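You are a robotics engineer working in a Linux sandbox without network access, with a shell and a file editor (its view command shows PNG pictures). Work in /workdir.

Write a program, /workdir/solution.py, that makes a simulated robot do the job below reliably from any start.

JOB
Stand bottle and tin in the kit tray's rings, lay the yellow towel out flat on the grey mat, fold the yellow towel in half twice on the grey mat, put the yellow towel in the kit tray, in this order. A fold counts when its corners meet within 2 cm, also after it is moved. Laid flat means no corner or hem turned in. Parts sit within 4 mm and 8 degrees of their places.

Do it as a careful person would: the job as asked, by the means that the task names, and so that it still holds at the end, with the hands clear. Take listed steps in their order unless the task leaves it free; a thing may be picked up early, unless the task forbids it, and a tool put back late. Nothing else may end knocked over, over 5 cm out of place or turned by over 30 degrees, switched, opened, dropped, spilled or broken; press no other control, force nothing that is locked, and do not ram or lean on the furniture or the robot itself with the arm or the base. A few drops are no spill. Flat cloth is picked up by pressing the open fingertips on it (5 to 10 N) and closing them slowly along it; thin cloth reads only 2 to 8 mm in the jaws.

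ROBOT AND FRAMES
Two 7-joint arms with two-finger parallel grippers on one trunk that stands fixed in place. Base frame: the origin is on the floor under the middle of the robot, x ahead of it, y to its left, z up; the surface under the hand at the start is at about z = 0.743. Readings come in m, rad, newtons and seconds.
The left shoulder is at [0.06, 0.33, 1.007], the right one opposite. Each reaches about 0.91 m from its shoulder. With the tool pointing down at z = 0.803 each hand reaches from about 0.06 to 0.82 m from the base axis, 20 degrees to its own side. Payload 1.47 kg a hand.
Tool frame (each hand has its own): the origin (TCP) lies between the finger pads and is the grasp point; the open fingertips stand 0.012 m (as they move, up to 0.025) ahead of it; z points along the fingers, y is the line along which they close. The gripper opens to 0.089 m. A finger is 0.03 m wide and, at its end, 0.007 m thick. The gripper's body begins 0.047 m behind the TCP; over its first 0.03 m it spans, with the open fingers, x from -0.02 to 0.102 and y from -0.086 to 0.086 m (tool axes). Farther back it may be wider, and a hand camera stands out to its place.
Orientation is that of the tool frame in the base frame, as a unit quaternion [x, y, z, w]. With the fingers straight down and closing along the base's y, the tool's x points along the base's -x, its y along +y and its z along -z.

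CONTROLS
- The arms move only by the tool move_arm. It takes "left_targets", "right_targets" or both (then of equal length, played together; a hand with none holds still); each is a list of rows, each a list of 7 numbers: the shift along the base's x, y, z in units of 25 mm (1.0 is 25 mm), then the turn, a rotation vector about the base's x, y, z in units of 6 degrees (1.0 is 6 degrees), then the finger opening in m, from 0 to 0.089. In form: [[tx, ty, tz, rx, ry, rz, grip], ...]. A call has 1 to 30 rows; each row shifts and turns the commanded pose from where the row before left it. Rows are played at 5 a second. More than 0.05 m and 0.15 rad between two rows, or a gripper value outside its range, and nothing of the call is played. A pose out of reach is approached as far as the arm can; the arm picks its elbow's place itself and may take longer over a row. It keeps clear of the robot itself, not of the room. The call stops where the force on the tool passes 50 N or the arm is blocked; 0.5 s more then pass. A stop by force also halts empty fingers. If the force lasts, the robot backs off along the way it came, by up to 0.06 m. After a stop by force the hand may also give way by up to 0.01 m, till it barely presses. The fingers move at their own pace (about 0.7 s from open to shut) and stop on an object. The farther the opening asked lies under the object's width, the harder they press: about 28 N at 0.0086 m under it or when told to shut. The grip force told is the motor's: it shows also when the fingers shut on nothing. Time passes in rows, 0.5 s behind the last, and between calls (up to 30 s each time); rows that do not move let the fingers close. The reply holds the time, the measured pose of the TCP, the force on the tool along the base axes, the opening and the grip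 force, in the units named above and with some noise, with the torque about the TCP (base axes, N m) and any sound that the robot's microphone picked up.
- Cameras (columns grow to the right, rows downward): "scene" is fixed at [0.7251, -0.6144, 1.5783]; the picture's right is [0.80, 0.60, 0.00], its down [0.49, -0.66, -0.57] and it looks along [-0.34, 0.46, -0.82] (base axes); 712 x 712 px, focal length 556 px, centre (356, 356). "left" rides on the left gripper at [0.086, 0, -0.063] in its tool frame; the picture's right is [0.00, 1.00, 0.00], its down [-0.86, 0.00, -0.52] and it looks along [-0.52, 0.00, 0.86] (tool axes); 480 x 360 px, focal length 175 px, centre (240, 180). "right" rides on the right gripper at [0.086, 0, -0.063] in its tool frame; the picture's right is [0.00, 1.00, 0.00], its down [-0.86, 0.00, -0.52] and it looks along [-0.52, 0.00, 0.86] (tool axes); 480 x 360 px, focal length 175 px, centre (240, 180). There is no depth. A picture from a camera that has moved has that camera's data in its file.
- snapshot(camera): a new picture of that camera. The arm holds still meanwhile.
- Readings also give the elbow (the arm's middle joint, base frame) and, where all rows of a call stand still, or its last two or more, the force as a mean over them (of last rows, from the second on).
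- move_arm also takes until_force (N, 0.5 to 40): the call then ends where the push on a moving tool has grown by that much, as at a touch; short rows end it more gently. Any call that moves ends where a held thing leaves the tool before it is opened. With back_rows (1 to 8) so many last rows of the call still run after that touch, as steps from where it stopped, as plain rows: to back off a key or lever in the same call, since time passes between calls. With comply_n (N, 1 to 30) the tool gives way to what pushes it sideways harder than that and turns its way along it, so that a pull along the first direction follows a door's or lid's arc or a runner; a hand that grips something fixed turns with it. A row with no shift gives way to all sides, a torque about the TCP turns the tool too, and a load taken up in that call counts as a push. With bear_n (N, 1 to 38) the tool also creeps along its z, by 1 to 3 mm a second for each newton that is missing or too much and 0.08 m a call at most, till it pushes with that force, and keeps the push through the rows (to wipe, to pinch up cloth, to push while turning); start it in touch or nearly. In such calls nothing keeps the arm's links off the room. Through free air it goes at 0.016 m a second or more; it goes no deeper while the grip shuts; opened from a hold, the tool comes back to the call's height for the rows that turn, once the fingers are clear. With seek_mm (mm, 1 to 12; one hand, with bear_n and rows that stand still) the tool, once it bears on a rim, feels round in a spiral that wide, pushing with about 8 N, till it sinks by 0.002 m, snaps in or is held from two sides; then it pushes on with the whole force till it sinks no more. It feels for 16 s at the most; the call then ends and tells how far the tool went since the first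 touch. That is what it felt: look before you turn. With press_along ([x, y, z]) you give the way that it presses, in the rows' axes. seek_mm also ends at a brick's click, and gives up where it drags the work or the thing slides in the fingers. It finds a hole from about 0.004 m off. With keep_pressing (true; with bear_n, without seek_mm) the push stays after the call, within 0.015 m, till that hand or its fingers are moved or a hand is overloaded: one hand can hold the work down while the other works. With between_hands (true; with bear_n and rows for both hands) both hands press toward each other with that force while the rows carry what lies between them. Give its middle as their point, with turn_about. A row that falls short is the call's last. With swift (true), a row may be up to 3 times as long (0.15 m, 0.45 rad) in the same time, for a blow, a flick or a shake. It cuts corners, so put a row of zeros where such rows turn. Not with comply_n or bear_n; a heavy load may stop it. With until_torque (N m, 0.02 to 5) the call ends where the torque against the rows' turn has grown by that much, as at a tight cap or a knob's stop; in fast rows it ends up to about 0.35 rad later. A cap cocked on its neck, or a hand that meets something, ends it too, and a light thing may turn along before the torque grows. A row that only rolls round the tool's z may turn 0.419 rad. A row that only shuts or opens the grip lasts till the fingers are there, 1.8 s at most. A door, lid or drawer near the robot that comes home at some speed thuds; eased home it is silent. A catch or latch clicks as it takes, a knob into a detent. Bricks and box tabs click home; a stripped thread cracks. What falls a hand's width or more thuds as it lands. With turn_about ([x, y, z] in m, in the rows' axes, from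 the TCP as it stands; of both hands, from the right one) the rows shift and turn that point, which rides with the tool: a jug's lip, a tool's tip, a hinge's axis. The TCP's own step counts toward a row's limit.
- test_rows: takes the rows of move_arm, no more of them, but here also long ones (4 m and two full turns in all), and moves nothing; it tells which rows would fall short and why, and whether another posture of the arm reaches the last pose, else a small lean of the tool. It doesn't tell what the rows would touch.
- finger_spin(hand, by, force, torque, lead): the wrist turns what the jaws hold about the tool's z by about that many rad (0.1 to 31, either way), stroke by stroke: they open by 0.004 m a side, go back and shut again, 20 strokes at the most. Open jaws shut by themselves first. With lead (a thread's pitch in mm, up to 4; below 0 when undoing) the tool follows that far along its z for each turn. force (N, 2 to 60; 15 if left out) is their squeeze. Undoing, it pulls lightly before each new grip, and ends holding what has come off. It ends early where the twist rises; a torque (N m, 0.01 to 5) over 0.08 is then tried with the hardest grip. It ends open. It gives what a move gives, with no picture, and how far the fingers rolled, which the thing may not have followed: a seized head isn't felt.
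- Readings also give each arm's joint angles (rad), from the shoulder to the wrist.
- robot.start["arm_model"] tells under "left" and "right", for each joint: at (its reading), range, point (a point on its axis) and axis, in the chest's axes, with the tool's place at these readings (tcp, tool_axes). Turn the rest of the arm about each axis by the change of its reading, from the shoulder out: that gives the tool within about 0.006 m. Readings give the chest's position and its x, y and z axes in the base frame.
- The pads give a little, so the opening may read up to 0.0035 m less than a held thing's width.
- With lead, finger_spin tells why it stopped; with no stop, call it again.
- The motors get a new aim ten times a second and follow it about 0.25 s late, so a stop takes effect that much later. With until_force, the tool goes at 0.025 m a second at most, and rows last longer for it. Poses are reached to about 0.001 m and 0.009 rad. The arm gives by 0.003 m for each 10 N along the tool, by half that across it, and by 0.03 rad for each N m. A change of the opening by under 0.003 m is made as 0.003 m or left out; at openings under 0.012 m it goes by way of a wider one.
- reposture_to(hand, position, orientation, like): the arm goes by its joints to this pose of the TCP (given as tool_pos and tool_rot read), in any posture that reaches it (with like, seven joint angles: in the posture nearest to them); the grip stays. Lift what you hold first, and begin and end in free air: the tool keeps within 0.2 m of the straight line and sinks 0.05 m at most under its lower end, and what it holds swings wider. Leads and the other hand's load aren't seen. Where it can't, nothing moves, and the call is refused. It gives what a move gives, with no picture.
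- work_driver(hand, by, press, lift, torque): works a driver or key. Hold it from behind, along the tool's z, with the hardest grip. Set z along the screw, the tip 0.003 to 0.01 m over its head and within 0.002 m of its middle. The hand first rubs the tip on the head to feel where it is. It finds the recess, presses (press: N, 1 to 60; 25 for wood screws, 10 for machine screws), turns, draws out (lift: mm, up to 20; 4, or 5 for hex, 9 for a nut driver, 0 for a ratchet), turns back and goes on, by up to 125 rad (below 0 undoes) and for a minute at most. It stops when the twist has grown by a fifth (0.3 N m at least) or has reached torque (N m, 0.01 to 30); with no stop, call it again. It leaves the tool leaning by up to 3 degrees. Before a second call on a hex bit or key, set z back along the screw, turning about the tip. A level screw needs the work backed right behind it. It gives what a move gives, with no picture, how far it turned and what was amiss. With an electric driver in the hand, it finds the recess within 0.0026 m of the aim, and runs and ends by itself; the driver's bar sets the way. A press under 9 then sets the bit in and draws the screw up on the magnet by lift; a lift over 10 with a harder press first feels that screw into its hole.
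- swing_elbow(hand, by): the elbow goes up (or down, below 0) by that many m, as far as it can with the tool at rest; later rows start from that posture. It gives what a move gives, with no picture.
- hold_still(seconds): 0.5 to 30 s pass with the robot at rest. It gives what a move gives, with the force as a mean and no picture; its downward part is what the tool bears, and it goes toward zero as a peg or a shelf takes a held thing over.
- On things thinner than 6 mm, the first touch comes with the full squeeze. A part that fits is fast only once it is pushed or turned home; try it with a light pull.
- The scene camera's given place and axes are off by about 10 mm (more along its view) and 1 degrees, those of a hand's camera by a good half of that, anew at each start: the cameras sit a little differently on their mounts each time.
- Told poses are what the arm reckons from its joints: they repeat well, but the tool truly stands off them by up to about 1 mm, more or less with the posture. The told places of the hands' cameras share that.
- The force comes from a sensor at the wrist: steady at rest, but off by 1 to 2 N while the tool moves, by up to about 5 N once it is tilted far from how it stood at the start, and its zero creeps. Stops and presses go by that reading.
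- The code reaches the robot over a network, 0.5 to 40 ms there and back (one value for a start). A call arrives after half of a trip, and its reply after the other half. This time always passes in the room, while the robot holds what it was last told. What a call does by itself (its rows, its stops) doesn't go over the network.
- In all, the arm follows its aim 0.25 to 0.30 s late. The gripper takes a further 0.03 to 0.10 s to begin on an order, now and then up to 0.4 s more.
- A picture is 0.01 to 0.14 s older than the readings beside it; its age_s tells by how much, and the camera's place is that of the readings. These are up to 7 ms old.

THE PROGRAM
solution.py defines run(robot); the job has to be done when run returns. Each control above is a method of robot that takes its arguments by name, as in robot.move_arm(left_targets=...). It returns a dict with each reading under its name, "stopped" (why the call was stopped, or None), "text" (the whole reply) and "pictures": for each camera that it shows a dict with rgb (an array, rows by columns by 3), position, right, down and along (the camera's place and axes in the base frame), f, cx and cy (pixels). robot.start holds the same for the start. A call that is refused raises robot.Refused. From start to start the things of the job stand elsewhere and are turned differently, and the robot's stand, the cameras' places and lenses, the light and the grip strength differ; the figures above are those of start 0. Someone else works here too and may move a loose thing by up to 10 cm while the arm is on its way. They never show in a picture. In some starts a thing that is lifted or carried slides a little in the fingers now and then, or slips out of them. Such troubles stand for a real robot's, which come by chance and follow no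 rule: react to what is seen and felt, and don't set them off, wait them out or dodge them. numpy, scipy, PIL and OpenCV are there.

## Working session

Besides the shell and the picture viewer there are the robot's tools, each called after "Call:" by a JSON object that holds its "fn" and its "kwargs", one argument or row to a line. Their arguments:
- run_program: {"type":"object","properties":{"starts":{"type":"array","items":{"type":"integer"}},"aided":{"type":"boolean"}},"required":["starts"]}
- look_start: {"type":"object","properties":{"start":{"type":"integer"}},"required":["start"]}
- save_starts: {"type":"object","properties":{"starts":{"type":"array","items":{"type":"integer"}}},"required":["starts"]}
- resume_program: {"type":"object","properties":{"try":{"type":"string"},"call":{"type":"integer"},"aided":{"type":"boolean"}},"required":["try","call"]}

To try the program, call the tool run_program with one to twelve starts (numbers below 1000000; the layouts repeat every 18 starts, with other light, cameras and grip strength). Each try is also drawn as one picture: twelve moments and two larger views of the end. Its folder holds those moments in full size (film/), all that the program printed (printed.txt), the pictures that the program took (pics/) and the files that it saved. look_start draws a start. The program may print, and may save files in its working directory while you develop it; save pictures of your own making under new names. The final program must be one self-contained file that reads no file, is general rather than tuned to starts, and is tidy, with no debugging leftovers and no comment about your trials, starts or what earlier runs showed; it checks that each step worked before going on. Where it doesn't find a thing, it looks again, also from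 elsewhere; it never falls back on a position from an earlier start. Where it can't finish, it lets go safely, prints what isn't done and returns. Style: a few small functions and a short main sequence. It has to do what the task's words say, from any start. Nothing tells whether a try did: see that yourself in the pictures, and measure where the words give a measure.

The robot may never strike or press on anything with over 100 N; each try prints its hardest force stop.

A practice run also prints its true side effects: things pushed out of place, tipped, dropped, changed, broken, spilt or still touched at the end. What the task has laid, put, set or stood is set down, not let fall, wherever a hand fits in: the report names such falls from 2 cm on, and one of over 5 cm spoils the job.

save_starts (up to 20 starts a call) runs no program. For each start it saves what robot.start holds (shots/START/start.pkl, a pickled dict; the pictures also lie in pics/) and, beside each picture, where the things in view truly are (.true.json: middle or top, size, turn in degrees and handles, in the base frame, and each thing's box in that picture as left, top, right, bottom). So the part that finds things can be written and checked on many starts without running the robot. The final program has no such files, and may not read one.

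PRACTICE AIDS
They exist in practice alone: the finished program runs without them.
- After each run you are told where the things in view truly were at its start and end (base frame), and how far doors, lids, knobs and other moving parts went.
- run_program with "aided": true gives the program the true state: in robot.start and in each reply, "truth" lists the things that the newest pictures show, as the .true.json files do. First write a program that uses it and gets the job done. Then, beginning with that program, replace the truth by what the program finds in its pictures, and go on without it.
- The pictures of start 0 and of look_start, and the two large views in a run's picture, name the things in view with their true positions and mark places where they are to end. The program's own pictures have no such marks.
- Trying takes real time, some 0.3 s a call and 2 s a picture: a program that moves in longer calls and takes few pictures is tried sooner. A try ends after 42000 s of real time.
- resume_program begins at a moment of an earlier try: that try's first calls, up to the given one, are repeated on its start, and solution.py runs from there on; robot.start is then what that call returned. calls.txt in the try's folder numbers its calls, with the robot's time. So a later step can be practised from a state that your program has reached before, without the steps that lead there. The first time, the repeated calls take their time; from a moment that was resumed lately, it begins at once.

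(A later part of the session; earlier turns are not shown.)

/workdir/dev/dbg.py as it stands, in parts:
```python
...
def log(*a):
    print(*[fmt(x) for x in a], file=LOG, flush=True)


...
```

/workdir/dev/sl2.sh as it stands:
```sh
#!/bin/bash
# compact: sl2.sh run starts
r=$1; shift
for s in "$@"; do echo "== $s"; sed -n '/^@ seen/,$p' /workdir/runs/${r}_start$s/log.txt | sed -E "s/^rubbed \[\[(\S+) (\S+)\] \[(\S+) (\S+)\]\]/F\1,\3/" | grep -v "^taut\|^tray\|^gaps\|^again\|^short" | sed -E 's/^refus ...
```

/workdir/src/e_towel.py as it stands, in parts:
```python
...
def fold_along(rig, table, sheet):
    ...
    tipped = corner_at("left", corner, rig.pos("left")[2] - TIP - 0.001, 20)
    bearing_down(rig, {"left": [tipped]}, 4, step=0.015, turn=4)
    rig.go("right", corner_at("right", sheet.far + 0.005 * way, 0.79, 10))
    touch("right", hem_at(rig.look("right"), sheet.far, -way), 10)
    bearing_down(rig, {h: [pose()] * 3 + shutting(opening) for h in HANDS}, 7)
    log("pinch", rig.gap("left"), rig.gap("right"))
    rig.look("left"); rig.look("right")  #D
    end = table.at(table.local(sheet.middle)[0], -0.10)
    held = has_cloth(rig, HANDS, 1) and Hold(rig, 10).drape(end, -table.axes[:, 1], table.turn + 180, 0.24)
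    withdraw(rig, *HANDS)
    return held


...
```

Call:
{"fn": "run_program", "kwargs": {
  "starts": [95,108,126,113,131,104,122,105,123,109,116,106],
  "aided": true
}}

```text
start 95: the program ran to its end; ended at 863 s after 555 calls; force stops 0; side effects: none; picture: runs/105_start95/film.png
truly, at the start (base frame, m): polish bottle middle [0.609, 0.13, 0.801], turned -66.0 degrees; wax tin middle [0.717, 0.163, 0.76], turned -120.0 degrees; yellow towel middle [0.346, 0.161, 0.757], its own corners [[0.287, 0.253, 0.748], [0.345, 0.186, 0.741], [0.261, 0.137, 0.741], [0.45, 0.163, 0.742]], 26% lying open; grey mat top [0.395, -0.095, 0.743], turned -90.0 degrees; kit tray top [0.348, -0.413, 0.744], turned -90.0 degrees; kit tray middle [0.381, -0.413, 0.757], turned -90.0 degrees
truly, at the end (base frame, m): polish bottle middle [0.494, -0.462, 0.805], turned -63.0 degrees; wax tin middle [0.49, -0.362, 0.764], turned -119.0 degrees; yellow towel middle [0.347, -0.42, 0.748], its own corners [[0.271, -0.354, 0.752], [0.281, -0.355, 0.747], [0.277, -0.351, 0.749], [0.273, -0.35, 0.751]], 26% lying open; grey mat top [0.395, -0.095, 0.743], turned -90.0 degrees; kit tray top [0.347, -0.422, 0.744], turned -88.0 degrees; kit tray middle [0.379, -0.421, 0.757], turned -88.0 degrees
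Stopped, as the watchdog ended it: the towel is not spread, folded and packed

start 108: the program ran to its end; ended at 644 s after 451 calls; force stops 3, the hardest at 50 N; side effects: none; picture: runs/105_start108/film.png
truly, at the start (base frame, m): polish bottle middle [0.681, 0.111, 0.801], turned -45.0 degrees; wax tin middle [0.585, 0.234, 0.76], turned -76.0 degrees; yellow towel middle [0.304, 0.205, 0.758], its own corners [[0.215, 0.309, 0.759], [0.288, 0.253, 0.741], [0.276, 0.049, 0.744], [0.428, 0.167, 0.741]], 32% lying open; grey mat top [0.395, -0.095, 0.743], turned -90.0 degrees; kit tray top [0.348, -0.413, 0.744], turned -90.0 degrees; kit tray middle [0.381, -0.413, 0.757], turned -90.0 degrees
truly, at the end (base frame, m): polish bottle middle [0.495, -0.457, 0.805], turned -46.0 degrees; wax tin middle [0.494, -0.356, 0.764], turned -77.0 degrees; yellow towel middle [0.349, -0.413, 0.748], its own corners [[0.281, -0.34, 0.749], [0.281, -0.344, 0.745], [0.282, -0.341, 0.746], [0.282, -0.34, 0.748]], 26% lying open; grey mat top [0.395, -0.095, 0.743], turned -90.0 degrees; kit tray top [0.348, -0.413, 0.744], turned -90.0 degrees; kit tray middle [0.381, -0.413, 0.757], turned -90.0 degrees

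start 126: the program ran to its end; ended at 474 s after 324 calls; force stops 0; side effects: none; picture: runs/105_start126/film.png
truly, at the start (base frame, m): polish bottle middle [0.681, 0.111, 0.801], turned -45.0 degrees; wax tin middle [0.585, 0.234, 0.76], turned -76.0 degrees; yellow towel middle [0.304, 0.205, 0.758], its own corners [[0.215, 0.309, 0.759], [0.288, 0.253, 0.741], [0.276, 0.049, 0.744], [0.428, 0.167, 0.741]], 32% lying open; grey mat top [0.395, -0.095, 0.743], turned -90.0 degrees; kit tray top [0.348, -0.413, 0.744], turned -90.0 degrees; kit tray middle [0.381, -0.413, 0.757], turned -90.0 degrees
truly, at the end (base frame, m): polish bottle middle [0.493, -0.459, 0.805], turned -46.0 degrees; wax tin middle [0.493, -0.36, 0.764], turned -77.0 degrees; yellow towel middle [0.35, -0.413, 0.748], its own corners [[0.279, -0.34, 0.749], [0.283, -0.343, 0.745], [0.283, -0.339, 0.746], [0.283, -0.339, 0.748]], 26% lying open; grey mat top [0.395, -0.095, 0.743], turned -90.0 degrees; kit tray top [0.348, -0.413, 0.744], turned -90.0 degrees; kit tray middle [0.381, -0.413, 0.757], turned -90.0 degrees

start 113: the program ran to its end; ended at 606 s after 398 calls; force stops 2, the hardest at 50 N; side effects: none; picture: runs/105_start113/film.png
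truly, at the start (base frame, m): polish bottle middle [0.609, 0.13, 0.801], turned -66.0 degrees; wax tin middle [0.717, 0.163, 0.76], turned -120.0 degrees; yellow towel middle [0.346, 0.161, 0.757], its own corners [[0.287, 0.253, 0.748], [0.345, 0.186, 0.741], [0.261, 0.137, 0.741], [0.45, 0.163, 0.742]], 26% lying open; grey mat top [0.395, -0.095, 0.743], turned -90.0 degrees; kit tray top [0.348, -0.413, 0.744], turned -90.0 degrees; kit tray middle [0.381, -0.413, 0.757], turned -90.0 degrees
truly, at the end (base frame, m): polish bottle middle [0.492, -0.454, 0.805], turned -61.0 degrees; wax tin middle [0.491, -0.356, 0.764], turned -121.0 degrees; yellow towel middle [0.348, -0.413, 0.748], its own corners [[0.278, -0.341, 0.75], [0.28, -0.344, 0.745], [0.282, -0.341, 0.745], [0.28, -0.34, 0.749]], 27% lying open; grey mat top [0.395, -0.095, 0.743], turned -90.0 degrees; kit tray top [0.347, -0.412, 0.744], turned -89.0 degrees; kit tray middle [0.379, -0.412, 0.757], turned -89.0 degrees

start 131: the program ran to its end; ended at 813 s after 531 calls; force stops 0; side effects: none; picture: runs/105_start131/film.png
truly, at the start (base frame, m): polish bottle middle [0.609, 0.13, 0.801], turned -66.0 degrees; wax tin middle [0.717, 0.163, 0.76], turned -120.0 degrees; yellow towel middle [0.346, 0.161, 0.757], its own corners [[0.287, 0.253, 0.748], [0.345, 0.186, 0.741], [0.261, 0.137, 0.741], [0.45, 0.163, 0.742]], 26% lying open; grey mat top [0.395, -0.095, 0.743], turned -90.0 degrees; kit tray top [0.348, -0.413, 0.744], turned -90.0 degrees; kit tray middle [0.381, -0.413, 0.757], turned -90.0 degrees
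truly, at the end (base frame, m): polish bottle middle [0.495, -0.458, 0.805], turned -67.0 degrees; wax tin middle [0.492, -0.359, 0.764], turned -120.0 degrees; yellow towel middle [0.522, -0.11, 0.75], its own corners [[0.573, -0.122, 0.745], [0.369, -0.047, 0.749], [0.609, 0.049, 0.745], [0.455, -0.168, 0.744]], 46% lying open; grey mat top [0.395, -0.095, 0.743], turned -90.0 degrees; kit tray top [0.348, -0.413, 0.744], turned -90.0 degrees; kit tray middle [0.381, -0.413, 0.757], turned -90.0 degrees
Stopped, as the watchdog ended it: the towel is not spread, folded and packed

start 104: the program ran to its end; ended at 687 s after 468 calls; force stops 0; side effects: none; picture: runs/105_start104/film.png
truly, at the start (base frame, m): polish bottle middle [0.532, 0.326, 0.801], turned -108.0 degrees; wax tin middle [0.679, 0.166, 0.76], turned -47.0 degrees; yellow towel middle [0.368, 0.257, 0.757], its own corners [[0.331, 0.376, 0.743], [0.381, 0.284, 0.741], [0.254, 0.172, 0.741], [0.443, 0.156, 0.741]], 29% lying open; grey mat top [0.445, -0.095, 0.743], turned -90.0 degrees; kit tray top [0.398, -0.413, 0.744], turned -90.0 degrees; kit tray middle [0.431, -0.413, 0.757], turned -90.0 degrees
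truly, at the end (base frame, m): polish bottle middle [0.542, -0.46, 0.805], turned -105.0 degrees; wax tin middle [0.544, -0.357, 0.764], turned -50.0 degrees; yellow towel middle [0.4, -0.413, 0.748], its own corners [[0.33, -0.341, 0.749], [0.334, -0.344, 0.745], [0.332, -0.341, 0.746], [0.333, -0.34, 0.748]], 26% lying open; grey mat top [0.445, -0.095, 0.743], turned -90.0 degrees; kit tray top [0.398, -0.413, 0.744], turned -90.0 degrees; kit tray middle [0.431, -0.413, 0.757], turned -90.0 degrees

start 122: the program ran to its end; ended at 499 s after 341 calls; force stops 1, the hardest at 50 N; side effects: none; picture: runs/105_start122/film.png
truly, at the start (base frame, m): polish bottle middle [0.532, 0.326, 0.801], turned -108.0 degrees; wax tin middle [0.679, 0.166, 0.76], turned -47.0 degrees; yellow towel middle [0.368, 0.257, 0.757], its own corners [[0.331, 0.376, 0.743], [0.381, 0.284, 0.741], [0.254, 0.172, 0.741], [0.443, 0.156, 0.741]], 29% lying open; grey mat top [0.445, -0.095, 0.743], turned -90.0 degrees; kit tray top [0.398, -0.413, 0.744], turned -90.0 degrees; kit tray middle [0.431, -0.413, 0.757], turned -90.0 degrees
truly, at the end (base frame, m): polish bottle middle [0.536, -0.448, 0.805], turned -105.0 degrees; wax tin middle [0.534, -0.35, 0.764], turned -47.0 degrees; yellow towel middle [0.39, -0.404, 0.748], its own corners [[0.316, -0.337, 0.748], [0.319, -0.34, 0.745], [0.321, -0.333, 0.745], [0.32, -0.333, 0.747]], 25% lying open; grey mat top [0.445, -0.095, 0.743], turned -90.0 degrees; kit tray top [0.391, -0.407, 0.744], turned -89.0 degrees; kit tray middle [0.424, -0.406, 0.757], turned -89.0 degrees

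start 105: the program ran to its end; ended at 466 s after 330 calls; force stops 0; side effects: none; picture: runs/105_start105/film.png
truly, at the start (base frame, m): polish bottle middle [0.575, 0.135, 0.801], turned -19.0 degrees; wax tin middle [0.62, 0.282, 0.76], turned -37.0 degrees; yellow towel middle [0.358, 0.142, 0.757], its own corners [[0.362, 0.266, 0.748], [0.37, 0.173, 0.741], [0.221, 0.093, 0.747], [0.45, 0.086, 0.741]], 31% lying open; grey mat top [0.445, -0.145, 0.743], turned -90.0 degrees; kit tray top [0.398, -0.463, 0.744], turned -90.0 degrees; kit tray middle [0.431, -0.463, 0.757], turned -90.0 degrees
truly, at the end (base frame, m): polish bottle middle [0.544, -0.509, 0.805], turned -18.0 degrees; wax tin middle [0.544, -0.409, 0.764], turned -36.0 degrees; yellow towel middle [0.397, -0.465, 0.748], its own corners [[0.324, -0.395, 0.748], [0.326, -0.399, 0.745], [0.329, -0.396, 0.746], [0.326, -0.394, 0.747]], 26% lying open; grey mat top [0.445, -0.145, 0.743], turned -90.0 degrees; kit tray top [0.398, -0.463, 0.744], turned -90.0 degrees; kit tray middle [0.431, -0.463, 0.757], turned -90.0 degrees

start 123: the program ran to its end; ended at 459 s after 329 calls; force stops 0; side effects: none; picture: runs/105_start123/film.png
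truly, at the start (base frame, m): polish bottle middle [0.575, 0.135, 0.801], turned -19.0 degrees; wax tin middle [0.62, 0.282, 0.76], turned -37.0 degrees; yellow towel middle [0.358, 0.142, 0.757], its own corners [[0.362, 0.266, 0.748], [0.37, 0.173, 0.741], [0.221, 0.093, 0.747], [0.45, 0.086, 0.741]], 31% lying open; grey mat top [0.445, -0.145, 0.743], turned -90.0 degrees; kit tray top [0.398, -0.463, 0.744], turned -90.0 degrees; kit tray middle [0.431, -0.463, 0.757], turned -90.0 degrees
truly, at the end (base frame, m): polish bottle middle [0.544, -0.509, 0.805], turned -18.0 degrees; wax tin middle [0.545, -0.407, 0.764], turned -37.0 degrees; yellow towel middle [0.399, -0.463, 0.748], its own corners [[0.329, -0.39, 0.749], [0.331, -0.395, 0.745], [0.332, -0.391, 0.746], [0.331, -0.389, 0.748]], 26% lying open; grey mat top [0.445, -0.145, 0.743], turned -90.0 degrees; kit tray top [0.398, -0.463, 0.744], turned -90.0 degrees; kit tray middle [0.431, -0.463, 0.757], turned -90.0 degrees

start 109: the program ran to its end; ended at 812 s after 525 calls; force stops 0; side effects: none; picture: runs/105_start109/film.png
truly, at the start (base frame, m): polish bottle middle [0.513, 0.303, 0.801], turned 86.0 degrees; wax tin middle [0.767, 0.144, 0.76], turned -64.0 degrees; yellow towel middle [0.395, 0.305, 0.756], its own corners [[0.326, 0.399, 0.751], [0.398, 0.33, 0.741], [0.296, 0.213, 0.741], [0.468, 0.221, 0.741]], 26% lying open; grey mat top [0.445, -0.045, 0.743], turned -90.0 degrees; kit tray top [0.398, -0.363, 0.744], turned -90.0 degrees; kit tray middle [0.431, -0.363, 0.757], turned -90.0 degrees
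truly, at the end (base frame, m): polish bottle middle [0.536, -0.407, 0.805], turned 83.0 degrees; wax tin middle [0.539, -0.308, 0.764], turned -61.0 degrees; yellow towel middle [0.459, -0.045, 0.744], its own corners [[0.31, -0.192, 0.744], [0.606, -0.193, 0.744], [0.613, 0.099, 0.744], [0.323, 0.096, 0.745]], 99% lying open; grey mat top [0.445, -0.045, 0.743], turned -90.0 degrees; kit tray top [0.393, -0.361, 0.744], turned -91.0 degrees; kit tray middle [0.426, -0.362, 0.757], turned -91.0 degrees
Stopped, as the watchdog ended it: the towel is not spread, folded and packed

start 116: the program ran to its end; ended at 483 s after 321 calls; force stops 0; side effects: none; picture: runs/105_start116/film.png
truly, at the start (base frame, m): polish bottle middle [0.78, 0.053, 0.801], turned -105.0 degrees; wax tin middle [0.73, 0.181, 0.76], turned 85.0 degrees; yellow towel middle [0.362, 0.205, 0.757], its own corners [[0.356, 0.321, 0.744], [0.374, 0.238, 0.741], [0.232, 0.171, 0.74], [0.422, 0.088, 0.746]], 30% lying open; grey mat top [0.445, -0.045, 0.743], turned -90.0 degrees; kit tray top [0.398, -0.363, 0.744], turned -90.0 degrees; kit tray middle [0.431, -0.363, 0.757], turned -90.0 degrees
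truly, at the end (base frame, m): polish bottle middle [0.541, -0.41, 0.805], turned -102.0 degrees; wax tin middle [0.543, -0.309, 0.764], turned 84.0 degrees; yellow towel middle [0.395, -0.361, 0.748], its own corners [[0.323, -0.296, 0.745], [0.326, -0.29, 0.747], [0.323, -0.289, 0.748], [0.325, -0.292, 0.75]], 26% lying open; grey mat top [0.445, -0.045, 0.743], turned -90.0 degrees; kit tray top [0.397, -0.362, 0.744], turned -90.0 degrees; kit tray middle [0.429, -0.363, 0.757], turned -90.0 degrees

start 106: the program ran to its end; ended at 824 s after 552 calls; force stops 0; side effects: none; picture: runs/105_start106/film.png
truly, at the start (base frame, m): polish bottle middle [0.725, 0.194, 0.801], turned -85.0 degrees; wax tin middle [0.66, 0.272, 0.76], turned -86.0 degrees; yellow towel middle [0.373, 0.253, 0.757], its own corners [[0.332, 0.378, 0.752], [0.376, 0.296, 0.741], [0.257, 0.159, 0.758], [0.469, 0.232, 0.742]], 33% lying open; grey mat top [0.445, -0.045, 0.743], turned -90.0 degrees; kit tray top [0.398, -0.363, 0.744], turned -90.0 degrees; kit tray middle [0.431, -0.363, 0.757], turned -90.0 degrees
truly, at the end (base frame, m): polish bottle middle [0.544, -0.397, 0.805], turned -86.0 degrees; wax tin middle [0.544, -0.298, 0.764], turned -53.0 degrees; yellow towel middle [0.41, -0.045, 0.745], its own corners [[0.343, 0.104, 0.746], [0.341, -0.191, 0.747], [0.344, -0.195, 0.748], [0.342, 0.102, 0.744]], 53% lying open; grey mat top [0.445, -0.045, 0.743], turned -90.0 degrees; kit tray top [0.398, -0.35, 0.744], turned -90.0 degrees; kit tray middle [0.431, -0.351, 0.757], turned -90.0 degrees
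Stopped, as the watchdog ended it: the towel is not spread, folded and packed
```

```bash
cd /workdir; cp sol_101.py solution.py; grep -B4 -A3 "FORCE in" runs/105_start*/log.txt | cut -d/ -f2- | cut -c1-1100 | sed 's/log.txt//' | head -70
```

```text
105_start108/-@ seen 317.2 [[.235 .052 .744] [.229 -.244 .744] [.477 -.245 .744] [.478 .05 .744]] .92 .758 
105_start108/-flat? [.2995 .2723 .2945 .27] .0041 [18 18 18 18] [-.0514 -.0009] .0016 3 2
105_start108/-STROKE
105_start108/-   !! stop 329.7 stopped in row 5 (right hand): the force on the tool passed its limit at 50 N (the readings are from after the stop); the commanded pose is now the me
105_start108/:   !! FORCE in [run:1259 pack_towel:1232 spread:1108 draw_along:1066 rub:1054 move:117]
105_start108/-   !! TEXT time_s: 329.7 ; left_tool_pos: [0.4798, 0.0253, 0.7699] ; left_tool_rot: [0.706, 0.708, -0.002, -0.004] ; left_wrist_force: [-1.1, -0.4, 2.4] ; left_ft_torque: [0.01, -0.04, 0.01] ; left_finger_gap: 0.0128 ; left_finger_force: 0.0 ; left_joint angles: [0.63, 0.463, -0.003, 2.039, 0.005, 0.649, 2.196] ; left_elbow: [0.204, 0.225, 1.246] ; right_tool_pos: [0.4873, -0.221, 0.7696] ; right_tool_rot: [0.708, -0.706, -0.001, -0.001] ; right_wrist_force: [1.2, -0.5, 0.9] ; right_ft_torque: [0.12, 0.05, -0.01] ; right_finger_gap: 0.0128 ; right_finger_force: 0.0 ; right_joint angles: [0.01, 0.274, 0.23, 2.356, -0.119, 0.52, 1.902] ; right_elbow: [0.1881, -0.3171, 1.2751] ; left joints allow a turn about the tool's z of: [5.934, -1.571] ; right joints allow a turn about the tool's z of: [1.222, -5.585] ; chest position: [0.0004, -0.0001, 1.0071] ; chest axes: [[1.0, 0.0, -0.0002], [0.0, 1.0, 0.0], [0.0002, 0.0, 1.0]] ; stops so far: 1, the hardest at 50 N ; stopped in row 5 (right hand): the force on the tool passed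 its limit at 50 N (the readings are from afte
105_start108/-rubbed [[2.4 .0668] [.9 .0594]]
105_start108/-@ seen 338.9 [[.24 .058 .744] [.229 -.238 .744] [.488 -.249 .744] [.504 .047 .744]] .94 .761 
--
105_start108/-@ seen 363.6 [[.217 .055 .744] [.212 -.239 .741] [.469 -.25 .744] [.475 .049 .744]] .91 .759 
105_start108/-flat? [.2972 .2684 .2989 .2699] .0067 [17 18 20 17] [-.0569 -.0022] -.7903 2 7
105_start108/-STROKE
105_start108/-   !! stop 378.2 stopped in row 6 (right hand): the force on the tool passed its limit at 50 N (the readings are from after the stop); the commanded pose is now the me
105_start108/:   !! FORCE in [run:1259 pack_towel:1232 spread:1108 draw_along:1066 rub:1054 move:117]
105_start108/-   !! TEXT time_s: 378.2 ; left_tool_pos: [0.4868, 0.025, 0.77] ; left_tool_rot: [0.707, 0.707, -0.006, -0.002] ; left_wrist_force: [0.7, 0.1, 1.0] ; left_ft_torque: [0.04, 0.13, 0.01] ; left_finger_gap: 0.0128 ; left_finger_force: 0.1 ; left_joint angles: [0.654, 0.476, -0.038, 2.016, 0.047, 0.654, 2.154] ; left_elbow: [0.2049, 0.2209, 1.2431] ; right_tool_pos: [0.4837, -0.2229, 0.7694] ; right_tool_rot: [0.708, -0.706, -0.002, -0.001] ; right_wrist_force: [1.1, -0.5, 1.0] ; right_ft_torque: [0.04, 0.01, -0.01] ; right_finger_gap: 0.0131 ; right_finger_force: 0.1 ; right_joint angles: [0.009, 0.267, 0.227, 2.368, -0.112, 0.517, 1.894] ; right_elbow: [0.187, -0.3171, 1.276] ; left joints allow a turn about the tool's z of: [5.934, -1.571] ; right joints allow a turn about the tool's z of: [1.222, -5.585] ; chest position: [0.0001, 0.0, 1.0071] ; chest axes: [[1.0, 0.0, 0.0001], [0.0, 1.0, -0.0001], [-0.0001, 0.0001, 1.0]] ; stops so far: 2, the hardest at 50 N ; stopped in row 6 (right hand): the force on the tool passed its limit at 50 N (the readings are from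 a
105_start108/-rubbed [[1. .0598] [1. .063]]
105_start108/-@ seen 388.0 [[.23 .06 .744] [.213 -.235 .744] [.473 -.25 .744] [.491 .048 .744]] .93 .758 
105_start108/-flat? [.2991 .2651 .2978 .2751] .0103 [20 19 19 19] [-.0463 -.0004] -2.7 5 8
105_start108/-PUSH -1
105_start108/-   !! stop 399.7 stopped in row 4 (right hand): the force on the tool passed its limit at 50 N (the readings are from after the stop); the commanded pose is now the me
105_start108/:   !! FORCE in [pack_towel:1232 spread:1120 draw_along:1066 rub:1053 bearing_down:845 move:117]
105_start108/-   !! TEXT time_s: 399.7 ; left_tool_pos: [0.2566, 0.0361, 0.7701] ; left_tool_rot: [0.707, 0.707, 0.0, -0.001] ; left_wrist_force: [0.0, -0.4, 0.6] ; left_mean force: [-0.94, 1.78, 5.73] ; left_ft_torque: [0.05, 0.01, 0.01] ; left_finger_gap: 0.0131 ; left_finger_force: 0.1 ; left_joint angles: [0.499, 0.054, 0.471, 2.669, -0.058, 0.429, 2.594] ; left_elbow: [0.103, 0.2791, 1.2971] ; right_tool_pos: [0.251, -0.2142, 0.7699] ; right_tool_rot: [0.71, -0.705, 0.0, 0.0] ; right_wrist_force: [0.1, -0.9, 1.1] ; right_mean force: [-1.44, -2.28, 8.01] ; right_ft_torque: [0.03, 0.01, 0.0] ; right_finger_gap: 0.0125 ; right_finger_force: 0.0 ; right_joint angles: [0.171, -0.421, 0.553, 3.093, 0.501, 0.464, 1.794] ; right_elbow: [-0.022, -0.3159, 1.2928] ; left joints allow a turn about the tool's z of: [6.283, -0.349] ; right joints allow a turn about the tool's z of: [0.175, -5.934] ; chest position: [-0.0, -0.0001, 1.0071] ; chest axes: [[1.0, 0.0, 0.0001], [0.0, 1.0, 0.0], [-0.0001, 0.0, 1.0]] ; stops so far: 3, the hardest at 50 N ; stopped in row 4 (right hand): the 
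105_start108/-rubbed [[2.7 .0012] [3.8 .0028]]
105_start108/-@ seen 414.8 [[.213 .055 .741] [.211 -.236 .741] [.468 -.248 .744] [.474 .051 .744]] .92 .758 
--
105_start113/-@ seen 389.2 [[.279 .086 .744] [.232 -.195 .756] [.498 -.244 .744] [.555 .048 .745]] .94 .759 
105_start113/-flat? [.2995 .2666 .2955 .2863] .0061 [20 22 19 20] [-.0034 .0162] -7.7 16 6
105_start113/-PUSH 1
105_start113/-   !! stop 403.1 stopped in row 8 (right hand): the force on the tool passed its limit at 50 N (the readings are from after the stop); the commanded pose is now the me
105_start113/:   !! FORCE in [run:1259 pack_towel:1232 spread:1120 draw_along:1066 rub:1054 move:117]
105_start113/-   !! TEXT time_s: 403.1 ; left_tool_pos: [0.5334, 0.0246, 0.7701] ; left_tool_rot: [0.707, 0.707, -0.004, -0.001] ; left_wrist_force: [-0.6, 1.1, 1.0] ; left_ft_torque: [0.2, -0.02, 0.0] ; left_finger_gap: 0.0123 ; left_finger_force: 0.1 ; left_joint angles: [0.574, 0.579, -0.003, 1.843, 0.014, 0.724, 2.131] ; left_elbow: [0.2319, 0.219, 1.2229] ; right_tool_pos: [0.5132, -0.2193, 0.7697] ; right_tool_rot: [0.71, -0.705, -0.003, 0.003] ; right_wrist_force: [-1.4, 1.0, 4.0] ; right_ft_torque: [-0.14, 0.04, -0.01] ; right_finger_gap: 0.0129 ; right_finger_force: 0.1 ; right_joint angles: [0.063, 0.339, 0.173, 2.25, -0.101, 0.569, 1.876] ; right_elbow: [0.2049, -0.3121, 1.2661] ; left joints allow a turn about the tool's z of: [5.76, -1.571] ; right joints allow a turn about the tool's z of: [1.92, -5.585] ; chest position: [0.0, 0.0001, 1.007] ; chest axes: [[1.0, 0.0, 0.0], [0.0, 1.0, -0.0001], [0.0, 0.0001, 1.0]] ; stops so far: 1, the hardest at 50 N ; stopped in row 8 (right hand): the force on the tool passed its limit at 50 N (the readings are from after the
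105_start113/-rubbed [[1. .0256] [4.0 .0457]]
105_start113/-@ seen 413.1 [[.285 .094 .742] [.242 -.191 .755] [.524 -.241 .744] [.576 .045 .745]] .98 .757 
--
105_start113/-@ seen 466.6 [[.203 .048 .741] [.201 -.246 .749] [.495 -.253 .744] [.497 .046 .745]] .99 .75 
105_start113/-flat? [.2973 .2913 .2965 .2938] .0047 [20 21 20 20] [-.0436 -.0068] -.8152 4 4
105_start113/-STROKE
105_start113/-   !! stop 480.3 stopped in row 7 (right hand): the force on the tool passed its limit at 50 N (the readings are from after the stop); the commanded pose is now the me
105_start113/:   !! FORCE in [run:1259 pack_towel:1232 spread:1108 draw_along:1066 rub:1054 move:117]
105_start113/-   !! TEXT time_s: 480.3 ; left_tool_pos: [0.513, 0.0222, 0.7701] ; left_tool_rot: [0.71, 0.705, -0.001, -0.001] ; left_wrist_force: [-1.3, -0.3, 0.9] ; left_ft_torque: [0.11, 0.0, 0.0] ; left_finger_gap: 0.0123 ; left_finger_force: 0.0 ; left_joint angles: [0.609, 0.536, -0.012, 1.918, 0.012, 0.691, 2.154] ; left_elbow: [0.2199, 0.2188, 1.2318] ; right_tool_pos: [0.5157, -0.2232, 0.7701] ; right_tool_rot: [0.708, -0.706, -0.003, 0.002] ; right_wrist_force: [-0.5, 0.9, 0.8] ; right_ft_torque: [-0.15, -0.02, -0.01] ; right_finger_gap: 0.0123 ; right_finger_force: 0.4 ; right_joint angles: [0.073, 0.34, 0.152, 2.244, -0.089, 0.569, 1.861] ; right_elbow: [0.206, -0.3108, 1.2661] ; left joints allow a turn about the tool's z of: [5.934, -1.571] ; right joints allow a turn about the tool's z of: [1.92, -5.585] ; chest position: [0.0001, 0.0001, 1.007] ; chest axes: [[1.0, 0.0, 0.0], [0.0, 1.0, -0.0001], [0.0, 0.0001, 1.0]] ; stops so far: 2, the hardest at 50 N ; stopped in row 7 (right hand): the force on the tool passed its limit at 50 N (the readings are from after
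105_start113/-rubbed [[.9 .0353] [.8 .0324]]
105_start113/-@ seen 490.6 [[.238 .061 .744] [.223 -.235 .752] [.515 -.251 .744] [.53 .046 .745]] 1. .752 
--
105_start122/-SHAKE [[.2895 .0507] [.2883 -.2363]] -1
105_start122/-pinch [[left .0023]]
105_start122/-again [.0012 -.0016] .9887
105_start122/-   !! stop 343.4 stopped in row 5 (right hand): the force on the tool passed its limit at 50 N (the readings are from after the stop); the commanded pose is now the me
105_start122/:   !! FORCE in [spread:1130 shake_out:1007 take_corners:1001 pinch:869 bearing_down:845 move:117]
105_start122/-   !! TEXT time_s: 343.4 ; left_tool_pos: [0.3219, 0.0371, 0.7964] ; left_tool_rot: [0.707, 0.707, 0.001, 0.001] ; left_wrist_force: [-0.5, -0.5, -0.2] ; left_mean force: [-0.65, 0.0, -0.11] ; left_ft_torque: [0.03, -0.11, -0.02] ; left_finger_gap: 0.0023 ; left_finger_force: 27.7 ; left_joint angles: [0.597, 0.072, 0.243, 2.527, -0.04, 0.543, 2.445] ; left_elbow: [0.1121, 0.2788, 1.2961] ; right_tool_pos: [0.3227, -0.2244, 0.769] ; right_tool_rot: [0.71, 0.705, 0.003, 0.0] ; right_wrist_force: [-6.1, -3.3, 13.8] ; right_mean force: [-1.97, 0.13, 7.9] ; right_ft_torque: [-0.28, 0.25, -0.02] ; right_finger_gap: 0.0023 ; right_finger_force: 28.2 ; right_joint angles: [0.686, -0.162, -0.344, 2.913, -0.145, 0.38, -1.084] ; right_elbow: [0.072, -0.343, 1.304] ; right joints allow a turn about the tool's z of: [4.363, -2.618] ; chest position: [-0.0001, -0.0003, 1.0071] ; chest axes: [[1.0, 0.0, 0.0001], [0.0, 1.0, 0.0001], [-0.0001, -0.0001, 1.0]] ; stops so far: 1, the hardest at 50 N ; stopped in row 5 (right hand): the force on the tool passed its limit at 50 N (th
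105_start122/-pinch [[right .0023]]
105_start122/-taut .2734 2.6
```

```bash
cd /workdir; for r in runs/105_*; do awk -v r=$(basename $r) '/===== fold_along/{f=1; s=r":"} f&&/^short|^pinch|^gaps|stop/{s=s" "substr($0,1,60)} f&&/^@ RESULT/{sub(/\[\[.*\]\]/,""); s=s" "$0} f&&/^neat/{print s" "$0; f=0}' $r/log.txt; done | cut -c1-330
```

```text
105_start104: short .0115 short .0056 short .0003 pinch .0048 .0044 gaps .0048 .004 gaps .0052 .004 @ RESULT 660.9  .25 .76 10:9 20:4 21:6 30:1 31:8 32:3 neat? [.154 .1482 .1511 .1491] .0046 True
105_start105: short .0115 short .0034 short -. pinch .0046 .0053 gaps .0035 .0049 gaps .0035 .0049 @ RESULT 440.8  .26 .761 10:14 20:5 21:13 30:2 31:14 32:2 neat? [.153 .1473 .153 .1482] .0062 True
105_start108: short .0115 short .0036 short -.0004 pinch .0035 .0045 gaps .0032 .0045 gaps .0038 .0038 @ RESULT 617.6  .26 .758 10:8 20:6 21:3 30:3 31:5 32:2 neat? [.1465 .1495 .1543 .1486] .0049 True
105_start113: short .0115 short .0019 short -.0006 pinch .0059 .0056 gaps .0045 .0036 gaps .0053 .0039 @ RESULT 578.1  .26 .759 10:7 20:4 21:3 30:2 31:7 32:4 neat? [.1523 .149 .154 .149] .0046 True
105_start116: short .0115 short .0002 pinch .004 .0045 gaps .004 .0045 gaps .004 .0045 @ RESULT 455.7  .26 .76 10:8 20:10 21:3 30:9 31:3 32:2 neat? [.1509 .1474 .154 .1511] .0053 True
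105_start122: short .0115 short .0015 short .0004 pinch .0043 .0047 gaps .0035 .0043 gaps .0023 .0047 @ RESULT 472.4  .27 .761 10:8 20:10 21:11 30:10 31:12 32:2 neat? [.1537 .1455 .1533 .1543] .0094 True
105_start123: short .0115 short .0013 short -.0006 pinch .0043 .0039 gaps .0035 .0039 gaps .0035 .0039 @ RESULT 433.5  .26 .759 10:11 20:4 21:8 30:2 31:11 32:3 neat? [.1523 .1491 .1532 .1493] .0058 True
105_start126: short .0115 short .0014 short -.0001 pinch .0053 .006 gaps .0044 .0032 gaps .0048 .0039 @ RESULT 446.6  .25 .76 10:7 20:4 21:5 30:5 31:7 32:3 neat? [.1498 .1444 .1551 .1553] .0052 True
105_start131: short .0115 short .0026 short -.0001 pinch .0024 .0036 gaps .0024 .0036 gaps .0024 .004 @ RESULT 648.2  .28 .77 10:8 20:75 21:68 30:65 31:59 32:13 neat? [.1966 .1434 .1497 .1648] .0478 True
105_start95: short .0115 short .002 short -.0009 pinch .0045 . @ RESULT 356.5  .46 .763 21:8 30:5 neat? [.2708 .1474 .2808 .1458] .0049 False
105_start95: short .0115 short .0033 short -.0005 pinch .0036 .0036 gaps .0036 .0036 gaps .0031 .0039 @ RESULT 527.4  .26 .768 10:17 20:7 21:16 30:1 31:16 32:8 neat? [.1545 .1472 .146 .1471] .0108 True
105_start95: short .0115 short .0023 short -.0003 pinch .0036 .0048 gaps .0031 .0045 gaps .0039 .0048 @ RESULT 830.0  .25 .762 10:11 20:4 21:8 30:2 31:11 32:3 neat? [.1545 .1467 .1497 .1492] .0093 True
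```

```bash
cd /workdir; sed -i 's/held = has_cloth(rig, HANDS, 1) and Hold/held = has_cloth(rig, HANDS, 2) and Hold/' src/e_towel.py; W=230 dev/sl2.sh 105 109 106 131 95 | grep -v "FORCE\|TEXT"; python3 dev/seen.py 105_start109,105_start106 9 200
```

```text
== 109
 @196 .26 .795  [.2271 .1785 .145 .0804] .0427 [24 20 42 30] [-.0437 .3297] -3.7 34 64 SHAKE 1 p.0024 p. p. MEET
@249 .43 .796  [.2415 .2147 .2716 .0809] .0303 [19 20 19 82] [.007 .3478] 37.0 31 63 SHAKE -1 p.0024 p.0032
@320 .42 .77 31:21 [.3789 .201 .1556 .129] .0583 [24 44 19 25] [-.1205 .0084] 14.4 91 56 SHAKE 1 p.0035 p.008
@376 .67 .77  [.2207 .2278 .2489 .2812] .0207 [21 19 17 17] [.0644 -.0162] 2.2 16 29 SHAKE -1 p.0077 p.0049
@436 .79 .771  [.2664 .2516 .2691 .2716] .0307 [20 21 16 19] [-.052 .0124] 3.1 7 39 SHAKE 1 p.0018 p.0053
@488 .83 .768  [.2658 .2753 .2865 .2647] .0175 [19 22 32 26] [.0582 .0095] -.5622 18 20 STROKE F3.9,4.3
@514 .92 .758  [.2707 .2939 .2857 .2966] .0093 [19 23 22 25] [-.0084 .0226] 5.3 10 9 SHAKE -1 p.0024 p.0028
@561 .81 .772  [.2575 .2761 .2866 .2574] .0211 [19 21 19 25] [-.0556 .0069] 5.7 8 19 STROKE F9.4,8.6
@588 .93 .761  [.26 .3014 .299 .2929] .0227 [21 20 20 31] [.0119 -.0043] 3.8 14 38 SHAKE 1 p.0032 p.0038
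@648 .88 .758  [.2779 .273 .3013 .2739] .0079 [20 17 17 36] [.0535 -.0015] 2.2 13 16 STROKE F3.3,6.2
@673 .97 .758  [.2821 .2939 .3007 .2905] .0091 [22 21 19 27] [-.0112 .0132] 3.8 6 9 PUSH 1 F7.9,8.3
@697 .99 .762  [.2981 .291 .2928 .2854] .0103 [21 20 19 21] [.0471 -.0005] .1106 9 6 STROKE F5.0,5.7
@722 .99 .752  [.2956 .2939 .3004 .2927] .0136 [20 20 20 32] [-.0133 .0022] .6511 3 23 BRUSH
@734 .99 .753  [.2971 .2916 .2995 .2974] .0093 [21 20 19 31] [-.0143 .0024] .689 3 8 BRUSH
@746 .99 .753  [.2982 .2913 .2987 .2975] .0101 [20 20 19 33] [-.0155 .0026] .7264 3 7 PUSH -1 F4.8,5.3
@773 1. .752  [.2971 .2947 .2967 .2902] .0072 [19 21 19 35] [-.0514 -.001] -1.043 4 13 STROKE F9.5,8.8
@796 .99 .753  [.2932 .3017 .294 .2884] .0113 [20 21 20 34] [.0112 -.0012] -.1258 9 12 SHAKE 1 TROUBLE the watchdog ended it 

== 106
 @230 .33 .798 10:93 [.2822 .1589 .1094 .1847] .0386 [27 30 19 28] [-.0655 .2702] -31.8 54 53 SHAKE 1 p.0067 p.0032
@288 .65 .78  [.2547 .2404 .2608 .209] .0165 [24 27 19 20] [.0711 .0336] -11.4 24 11 SHAKE -1 p.0025 p.0047
@343 .88 .769  [.2943 .2622 .2952 .2734] .0136 [17 17 18 19] [-.0553 -.0093] -4.0 5 27 STROKE F7.4,7.2
@370 .99 .752  [.2998 .2945 .2934 .2983] .0149 [36 18 18 20] [.0138 .0007] .6074 4 14 BRUSH
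@394 .99 .752  [.2992 .2938 .2935 .2984] .0142 [38 17 19 20] [.014 .0008] .5429 3 13 BRUSH
@416 .99 .752  [.2993 .2945 .2936 .2983] .0138 [37 19 18 20] [.0138 .0008] .5485 4 13 PUSH -1 F5.5,3.3
@442 1. .751  [.2959 .2954 .2974 .2916] .0123 [34 19 20 19] [-.0438 -.0003] -.1447 1 11 STROKE F7.9,9.2
@466 1. .751  [.3001 .2952 .2948 .2981] .0129 [39 18 19 19] [.0156 .0003] -.1741 4 13 BRUSH
@489 1. .751  [.3001 .2967 .2945 .2969] .0142 [40 17 18 19] [.0154 .0003] -.1022 3 13 BRUSH
@511 1. .751  [.2987 .2968 .2952 .297] .0132 [40 18 20 20] [.0155 .0005] -.3326 4 13 PUSH -1 F4.9,4.3
@537 1. .751  [.2977 .2952 .2979 .2922] .0126 [36 18 20 19] [-.0457 -.0015] -.3439 2 13 STROKE F9.6,8.2
@564 1. .751  [.2997 .2947 .2949 .2981] .0141 [40 18 19 20] [.0148 -.0006] .4476 3 14 BRUSH
@586 1. .751  [.301 .2947 .2944 .2979] .014 [40 18 19 20] [.0149 -.0004] .3103 4 14 BRUSH
@609 1. .751  [.3002 .2947 .2948 .2984] .0141 [40 19 19 20] [.0147 -.0005] .3723 4 14 SHAKE 1 p.0035 p.0025
@663 .91 .759  [.299 .272 .299 .272] .006 [23 17 16 19] [.054 .0015] . 2 2 STROKE F4.8,5.1
@689 1. .75  [.2955 .2998 .299 .2976] .0041 [23 20 20 19] [-.0093 -.0006] -.3364 3 3 SHAKE -1 p.0027 p.0025
@743 .92 .759  [.298 .2722 .298 .2714] .0052 [21 20 20 16] [-.0483 -.001] . 3 2 STROKE F9.0,9.4
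@767 1. .751  [.3013 .2941 .2938 .2968] .0057 [21 21 19 21] [.0143 -.0004] .0894 4 2 fold_across p.004,.0025 TROUBLE the watchdog ended it 

== 131
 @192 .26 .802 10:88 21:97 [.1974 .1474 .1109 .1614] .0357 [26 29 20 26] [-.0367 .2331] -25.6 37 42 SHAKE 1 p.0024 p.0024
@245 .64 .775  [.2024 .1856 .2923 .2763] .0225 [22 20 21 21] [.0855 -.0115] 8.6 43 46 SHAKE -1 p.0036 p.0012
@301 .84 .766  [.2833 .2671 .296 .2502] .0566 [42 22 21 19] [-.0713 -.0338] 9.2 3 46 SHAKE 1 p.0027 p.0024
@351 .91 .758  [.2956 .2688 .2973 .2727] .0064 [20 17 17 21] [.0518 -.0003] -.1669 3 4 STROKE F6.1,5.4
@376 .97 .75  [.2929 .281 .2999 .2826] .0043 [19 20 21 19] [-.0169 -.001] .2438 1 6 PUSH -1 F5.7,5.5
@403 .95 .755  [.2951 .2674 .2992 .2789] .0163 [21 20 20 18] [-.0523 .0006] .4462 1 15 STROKE F9.2,9.8 LEFT
@428 .94 .759  [.298 .2742 .2957 .2713] .0091 [18 22 19 19] [.0138 .0004] -.2438 10 2 PUSH 1 F8.0,12.9
@452 .89 .759  [.2978 .272 .296 .2596] .0118 [19 18 17 19] [.0555 .0026] -1.727 11 3 STROKE F5.4,4.3
@478 1. .75  [.2965 .2994 .3005 .2971] .0041 [20 17 18 18] [-.0108 .0009] .9196 3 4 SHAKE -1 p.0024 p.0036
@537 .92 .759  [.299 .271 .299 .2686] .0052 [18 19 20 19] [-.0494 .0011] .0045 2 3 STROKE F8.0,5.7
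@562 1. .754  [.2988 .2937 .2956 .2999] .0065 [23 22 21 20] [-.0037 .0132] -6.2 14 5 fold_across p.0024,.0024
  R@598 .51 .755 21:2 30:5 neat? [.2993 .151 .2964 .151] .0065 True fold_along pinch .0024 .0036
  R@648 .28 .77 10:8 20:75 21:68 30:65 31:59 32:13 neat? [.1966 .1434 .1497 .1648] .0478 True
@650 .28 .77 10:8 20:75 21:68 30:65 31:59 32:13 [.1941 .1442 .1512 .1646] .045 [20 20 20 40] [.022 -.0293] -9.0 31 36 SHAKE -1 p.008 p. p.0048
@712 .33 .773 10:69 20:93 21:31 30:73 [.1688 .2377 .2144 .1774] .0931 [23 77 31 16] [-.1472 -.014] -48.9 34 53 SHAKE 1 p.0024 p.0036
@775 .44 .773  [.2216 .1003 .1936 .2746] .0661 [51 21 23 28] [.1005 -.0027] 19.7 65 60 SHAKE -1 p.008 TROUBLE the watchdog ended it 

== 95
 @187 .26 .802 10:88 21:97 [.1978 .1428 .1102 .1626] .0343 [26 32 20 25] [-.0354 .2333] -25.6 38 44 SHAKE 1 p.0048 p.0036
@249 .87 .767  [.2981 .2695 .281 .2715] .0111 [20 21 26 18] [.0591 .0073] -1.791 20 7 STROKE F5.4,6.1
@276 .99 .751  [.2929 .2998 .2964 .295] .0058 [19 17 21 20] [-.0089 .0037] 1.175 3 3 fold_across p.0036,.0031
  R@313 .5 .753 21:7 30:9 neat? [.2981 .1439 .2946 .1535] .0091 True fold_along pinch .0045 .
  R@356 .46 .763 21:8 30:5 neat? [.2708 .1474 .2808 .1458] .0049 False
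@358 .46 .763 21:8 30:5 [.2723 .1493 .2836 .1475] .0058 [21 23 23 23] [.0135 .0004] 1.494 4 6 SHAKE -1 p.0025 p.0031
@419 .91 .758  [.3019 .2696 .2921 .2696] .0063 [22 18 22 19] [-.0502 -.002] -.1638 7 1 STROKE F8.3,9.6
@445 1. .75  [.3012 .298 .2963 .2962] .0049 [21 18 21 21] [.0135 .0008] .2627 5 2 fold_across p.0025,.0025
  R@476 .53 .755 21:3 30:4 neat? [.3009 .1526 .2985 .1497] .0058 True fold_along pinch .0036 .0036
  R@527 .26 .768 10:17 20:7 21:16 30:1 31:16 32:8 neat? [.1545 .1472 .146 .1471] .0108 True
@534 .26 .768 10:17 20:7 21:16 30:1 31:16 32:8 [.1551 .1476 .1463 .1506] .0085 [26 19 25 19] [.015 -.0412] .8681 10 4 PULL p.0036
@566 .42 .771 30:84 [.1535 .2021 .3967 .209] .0752 [29 43 15 39] [-.0244 .0129] 32.3 64 76 SHAKE -1 p.0067 p.0076
@618 .67 .768 30:91 [.2863 .2365 .3017 .1778] .0145 [28 19 22 38] [-.0846 .0203] 13.9 8 62 SHAKE 1 p.0025 p.0028
@670 .9 .758  [.2939 .2735 .2995 .2718] .0144 [25 18 17 20] [.0513 -.0004] .6444 1 13 STROKE F4.7,3.9
@695 1. .752  [.2974 .2988 .2996 .2994] .0072 [25 18 20 19] [-.0098 .0003] .8824 2 6 BRUSH
@721 1. .751  [.2989 .2987 .2991 .2995] .0067 [26 20 20 20] [-.0094 .0011] 1.212 1 5 BRUSH
@745 1. .751  [.2983 .2988 .2989 .2992] .0063 [26 19 20 21] [-.0093 .0011] 1.061 1 4 fold_across p.0031,.0028
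  R@782 .51 .754 21:4 30:3 neat? [.2997 .151 .2981 .151] .0065 True fold_along pinch .0036 .0048
  R@830 .25 .762 10:11 20:4 21:8 30:2 31:11 32:3 neat? [.1545 .1467 .1497 .1492] .0093 True drag_to_tray nip .0053 [.4093 -.1902 .7711] TROUBLE the watchdog ended it 
```

View /tmp/a.png

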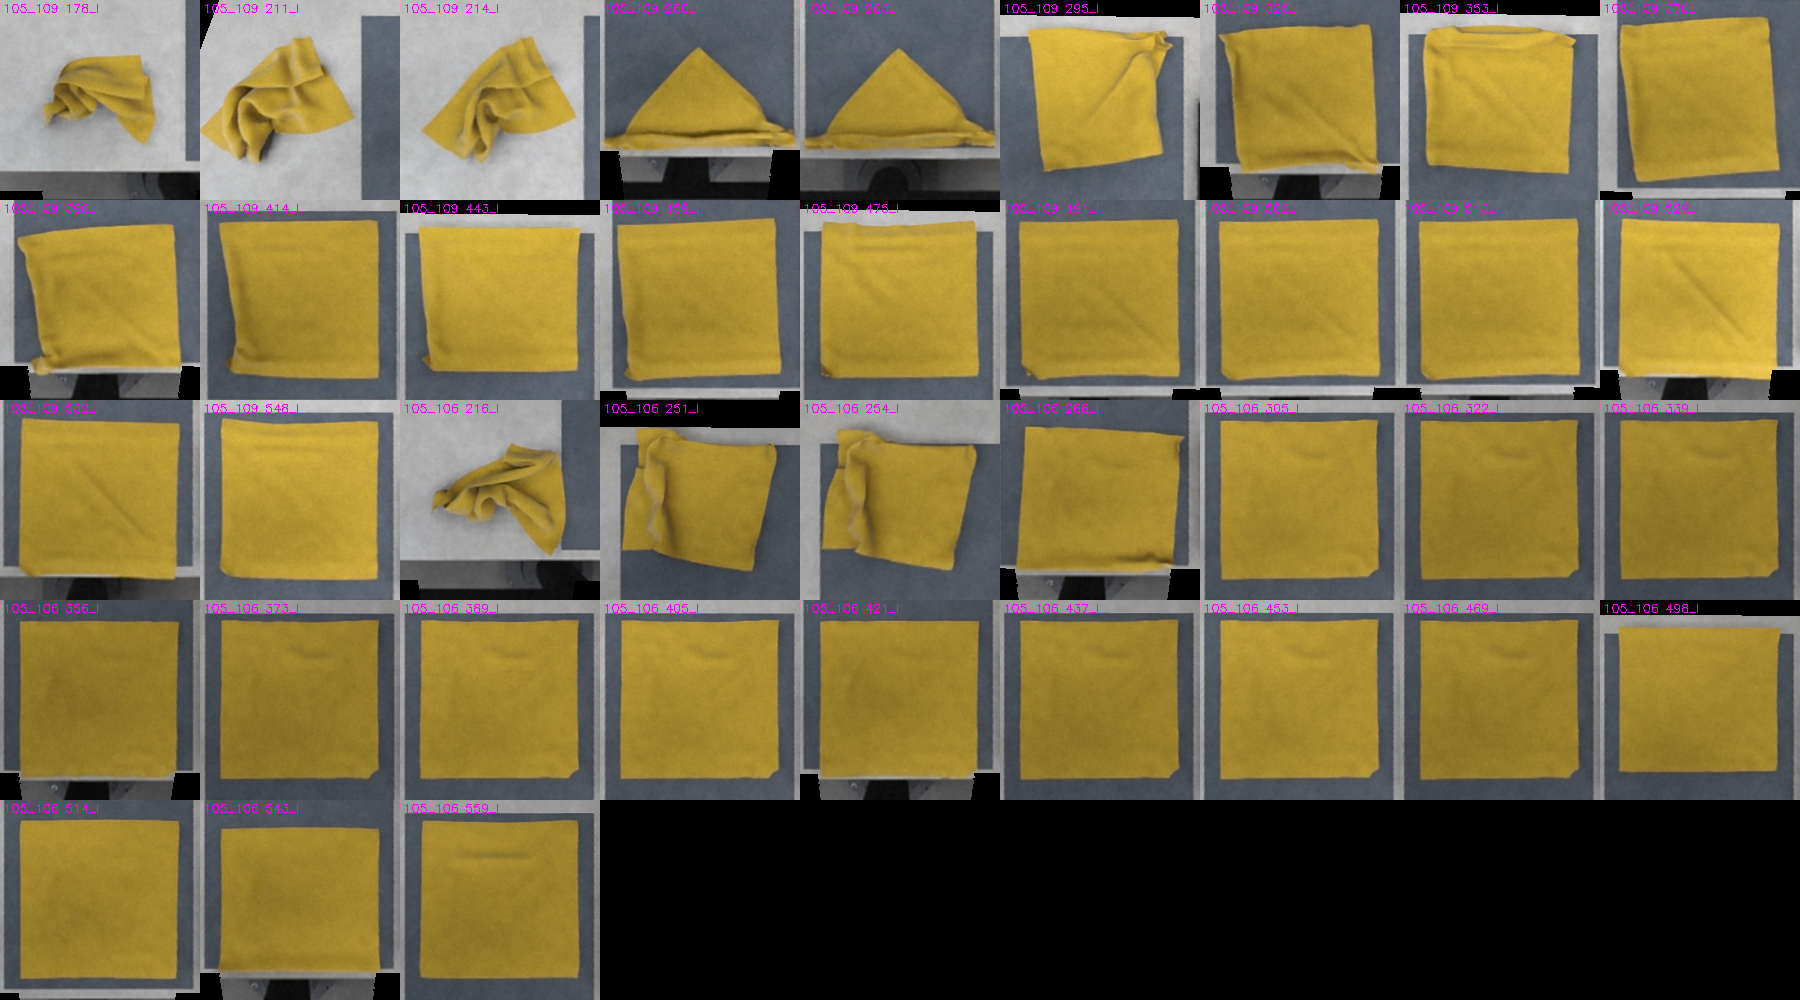

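```bash
cd /workdir; cat > /tmp/q.py <<'E'
import glob,re
import numpy as np
for f in sorted(glob.glob('/workdir/runs/099_*/log.txt')+glob.glob('/workdir/runs/105_*/log.txt')):
    ev=[]
    for l in open(f):
        if l.startswith('flat?'):
            m=re.match(r'flat\? \[(.*?)\] (\S+) \[(.*?)\] \[.*?\] \S+ (\d+) (\d+)',l)
            ev.append([np.array(m[1].split(),float),float(m[2]),np.array(m[3].split(),int),'OK'])
        elif re.match(r'STROKE|BRUSH|CENTRE|PUSH|PULL|SHAKE',l): ev[-1][3]=l.split()[0]+(l.split()[-1] if l[:2] in('PU','SH') and l[:4]!='PULL' else '')
    d=lambda e:f"{int(e[0].min()*1000)}/{int(e[1]*1000)}/{e[2].max()}@{e[2].argmax()}"
    for i,e in enumerate(ev):
        if e[3][:4]=='PUSH' and i+2<len(ev): print(f.split('/')[-2][:12],'sq' if e[0].min()>.289 else '  ',e[3],d(e),'->',d(ev[i+2]),ev[i+2][3])
    for i,e in enumerate(ev):
        if e[3]=='BRUSH' and i+1<len(ev): print('      B',f.split('/')[-2][:12],d(e),'->',d(ev[i+1]),ev[i+1][3])
E
python3 /tmp/q.py | sort -s -k1,1
```

```text
      B 105_start106 293/14/36@0 -> 293/14/38@0 BRUSH
      B 105_start106 293/14/38@0 -> 293/13/37@0 PUSH-1
      B 105_start106 294/12/39@0 -> 294/14/40@0 BRUSH
      B 105_start106 294/14/40@0 -> 295/13/40@0 PUSH-1
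      B 105_start106 294/14/40@0 -> 294/14/40@0 BRUSH
      B 105_start106 294/14/40@0 -> 294/14/40@0 SHAKE1
      B 105_start109 292/13/32@3 -> 291/9/31@3 BRUSH
      B 105_start109 291/9/31@3 -> 291/10/33@3 PUSH-1
      B 105_start95 297/7/25@0 -> 298/6/26@0 BRUSH
      B 105_start95 298/6/26@0 -> 298/6/26@0 OK
099_start66    PUSH1 283/14/24@0 -> 295/7/25@2 SHAKE-1
099_start66    PUSH1 286/13/23@2 -> 298/6/24@2 OK
099_start67 sq PUSH1 296/17/41@2 -> 296/13/26@2 PUSH1
099_start67 sq PUSH1 296/13/26@2 -> 293/14/25@2 SHAKE-1
099_start67    PUSH1 269/16/26@2 -> 267/9/22@0 SHAKE-1
099_start67 sq PUSH1 292/17/27@2 -> 296/18/29@2 PUSH1
099_start67 sq PUSH1 296/18/29@2 -> 294/18/30@2 SHAKE-1
105_start106 sq PUSH-1 293/13/37@0 -> 294/12/39@0 BRUSH
105_start106 sq PUSH-1 295/13/40@0 -> 294/14/40@0 BRUSH
105_start108    PUSH-1 271/4/20@3 -> 265/10/20@0 PUSH-1
105_start108    PUSH-1 265/10/20@0 -> 295/6/21@0 CENTRE
105_start109    PUSH1 282/9/27@3 -> 292/13/32@3 BRUSH
105_start109 sq PUSH-1 291/10/33@3 -> 288/11/34@3 SHAKE1
105_start113    PUSH1 266/6/22@1 -> 281/13/23@1 PUSH-1
105_start113    PUSH-1 281/13/23@1 -> 295/4/20@0 OK
105_start131    PUSH-1 281/4/21@2 -> 271/9/22@1 PUSH1
105_start131    PUSH1 271/9/22@1 -> 296/4/20@0 SHAKE-1
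```

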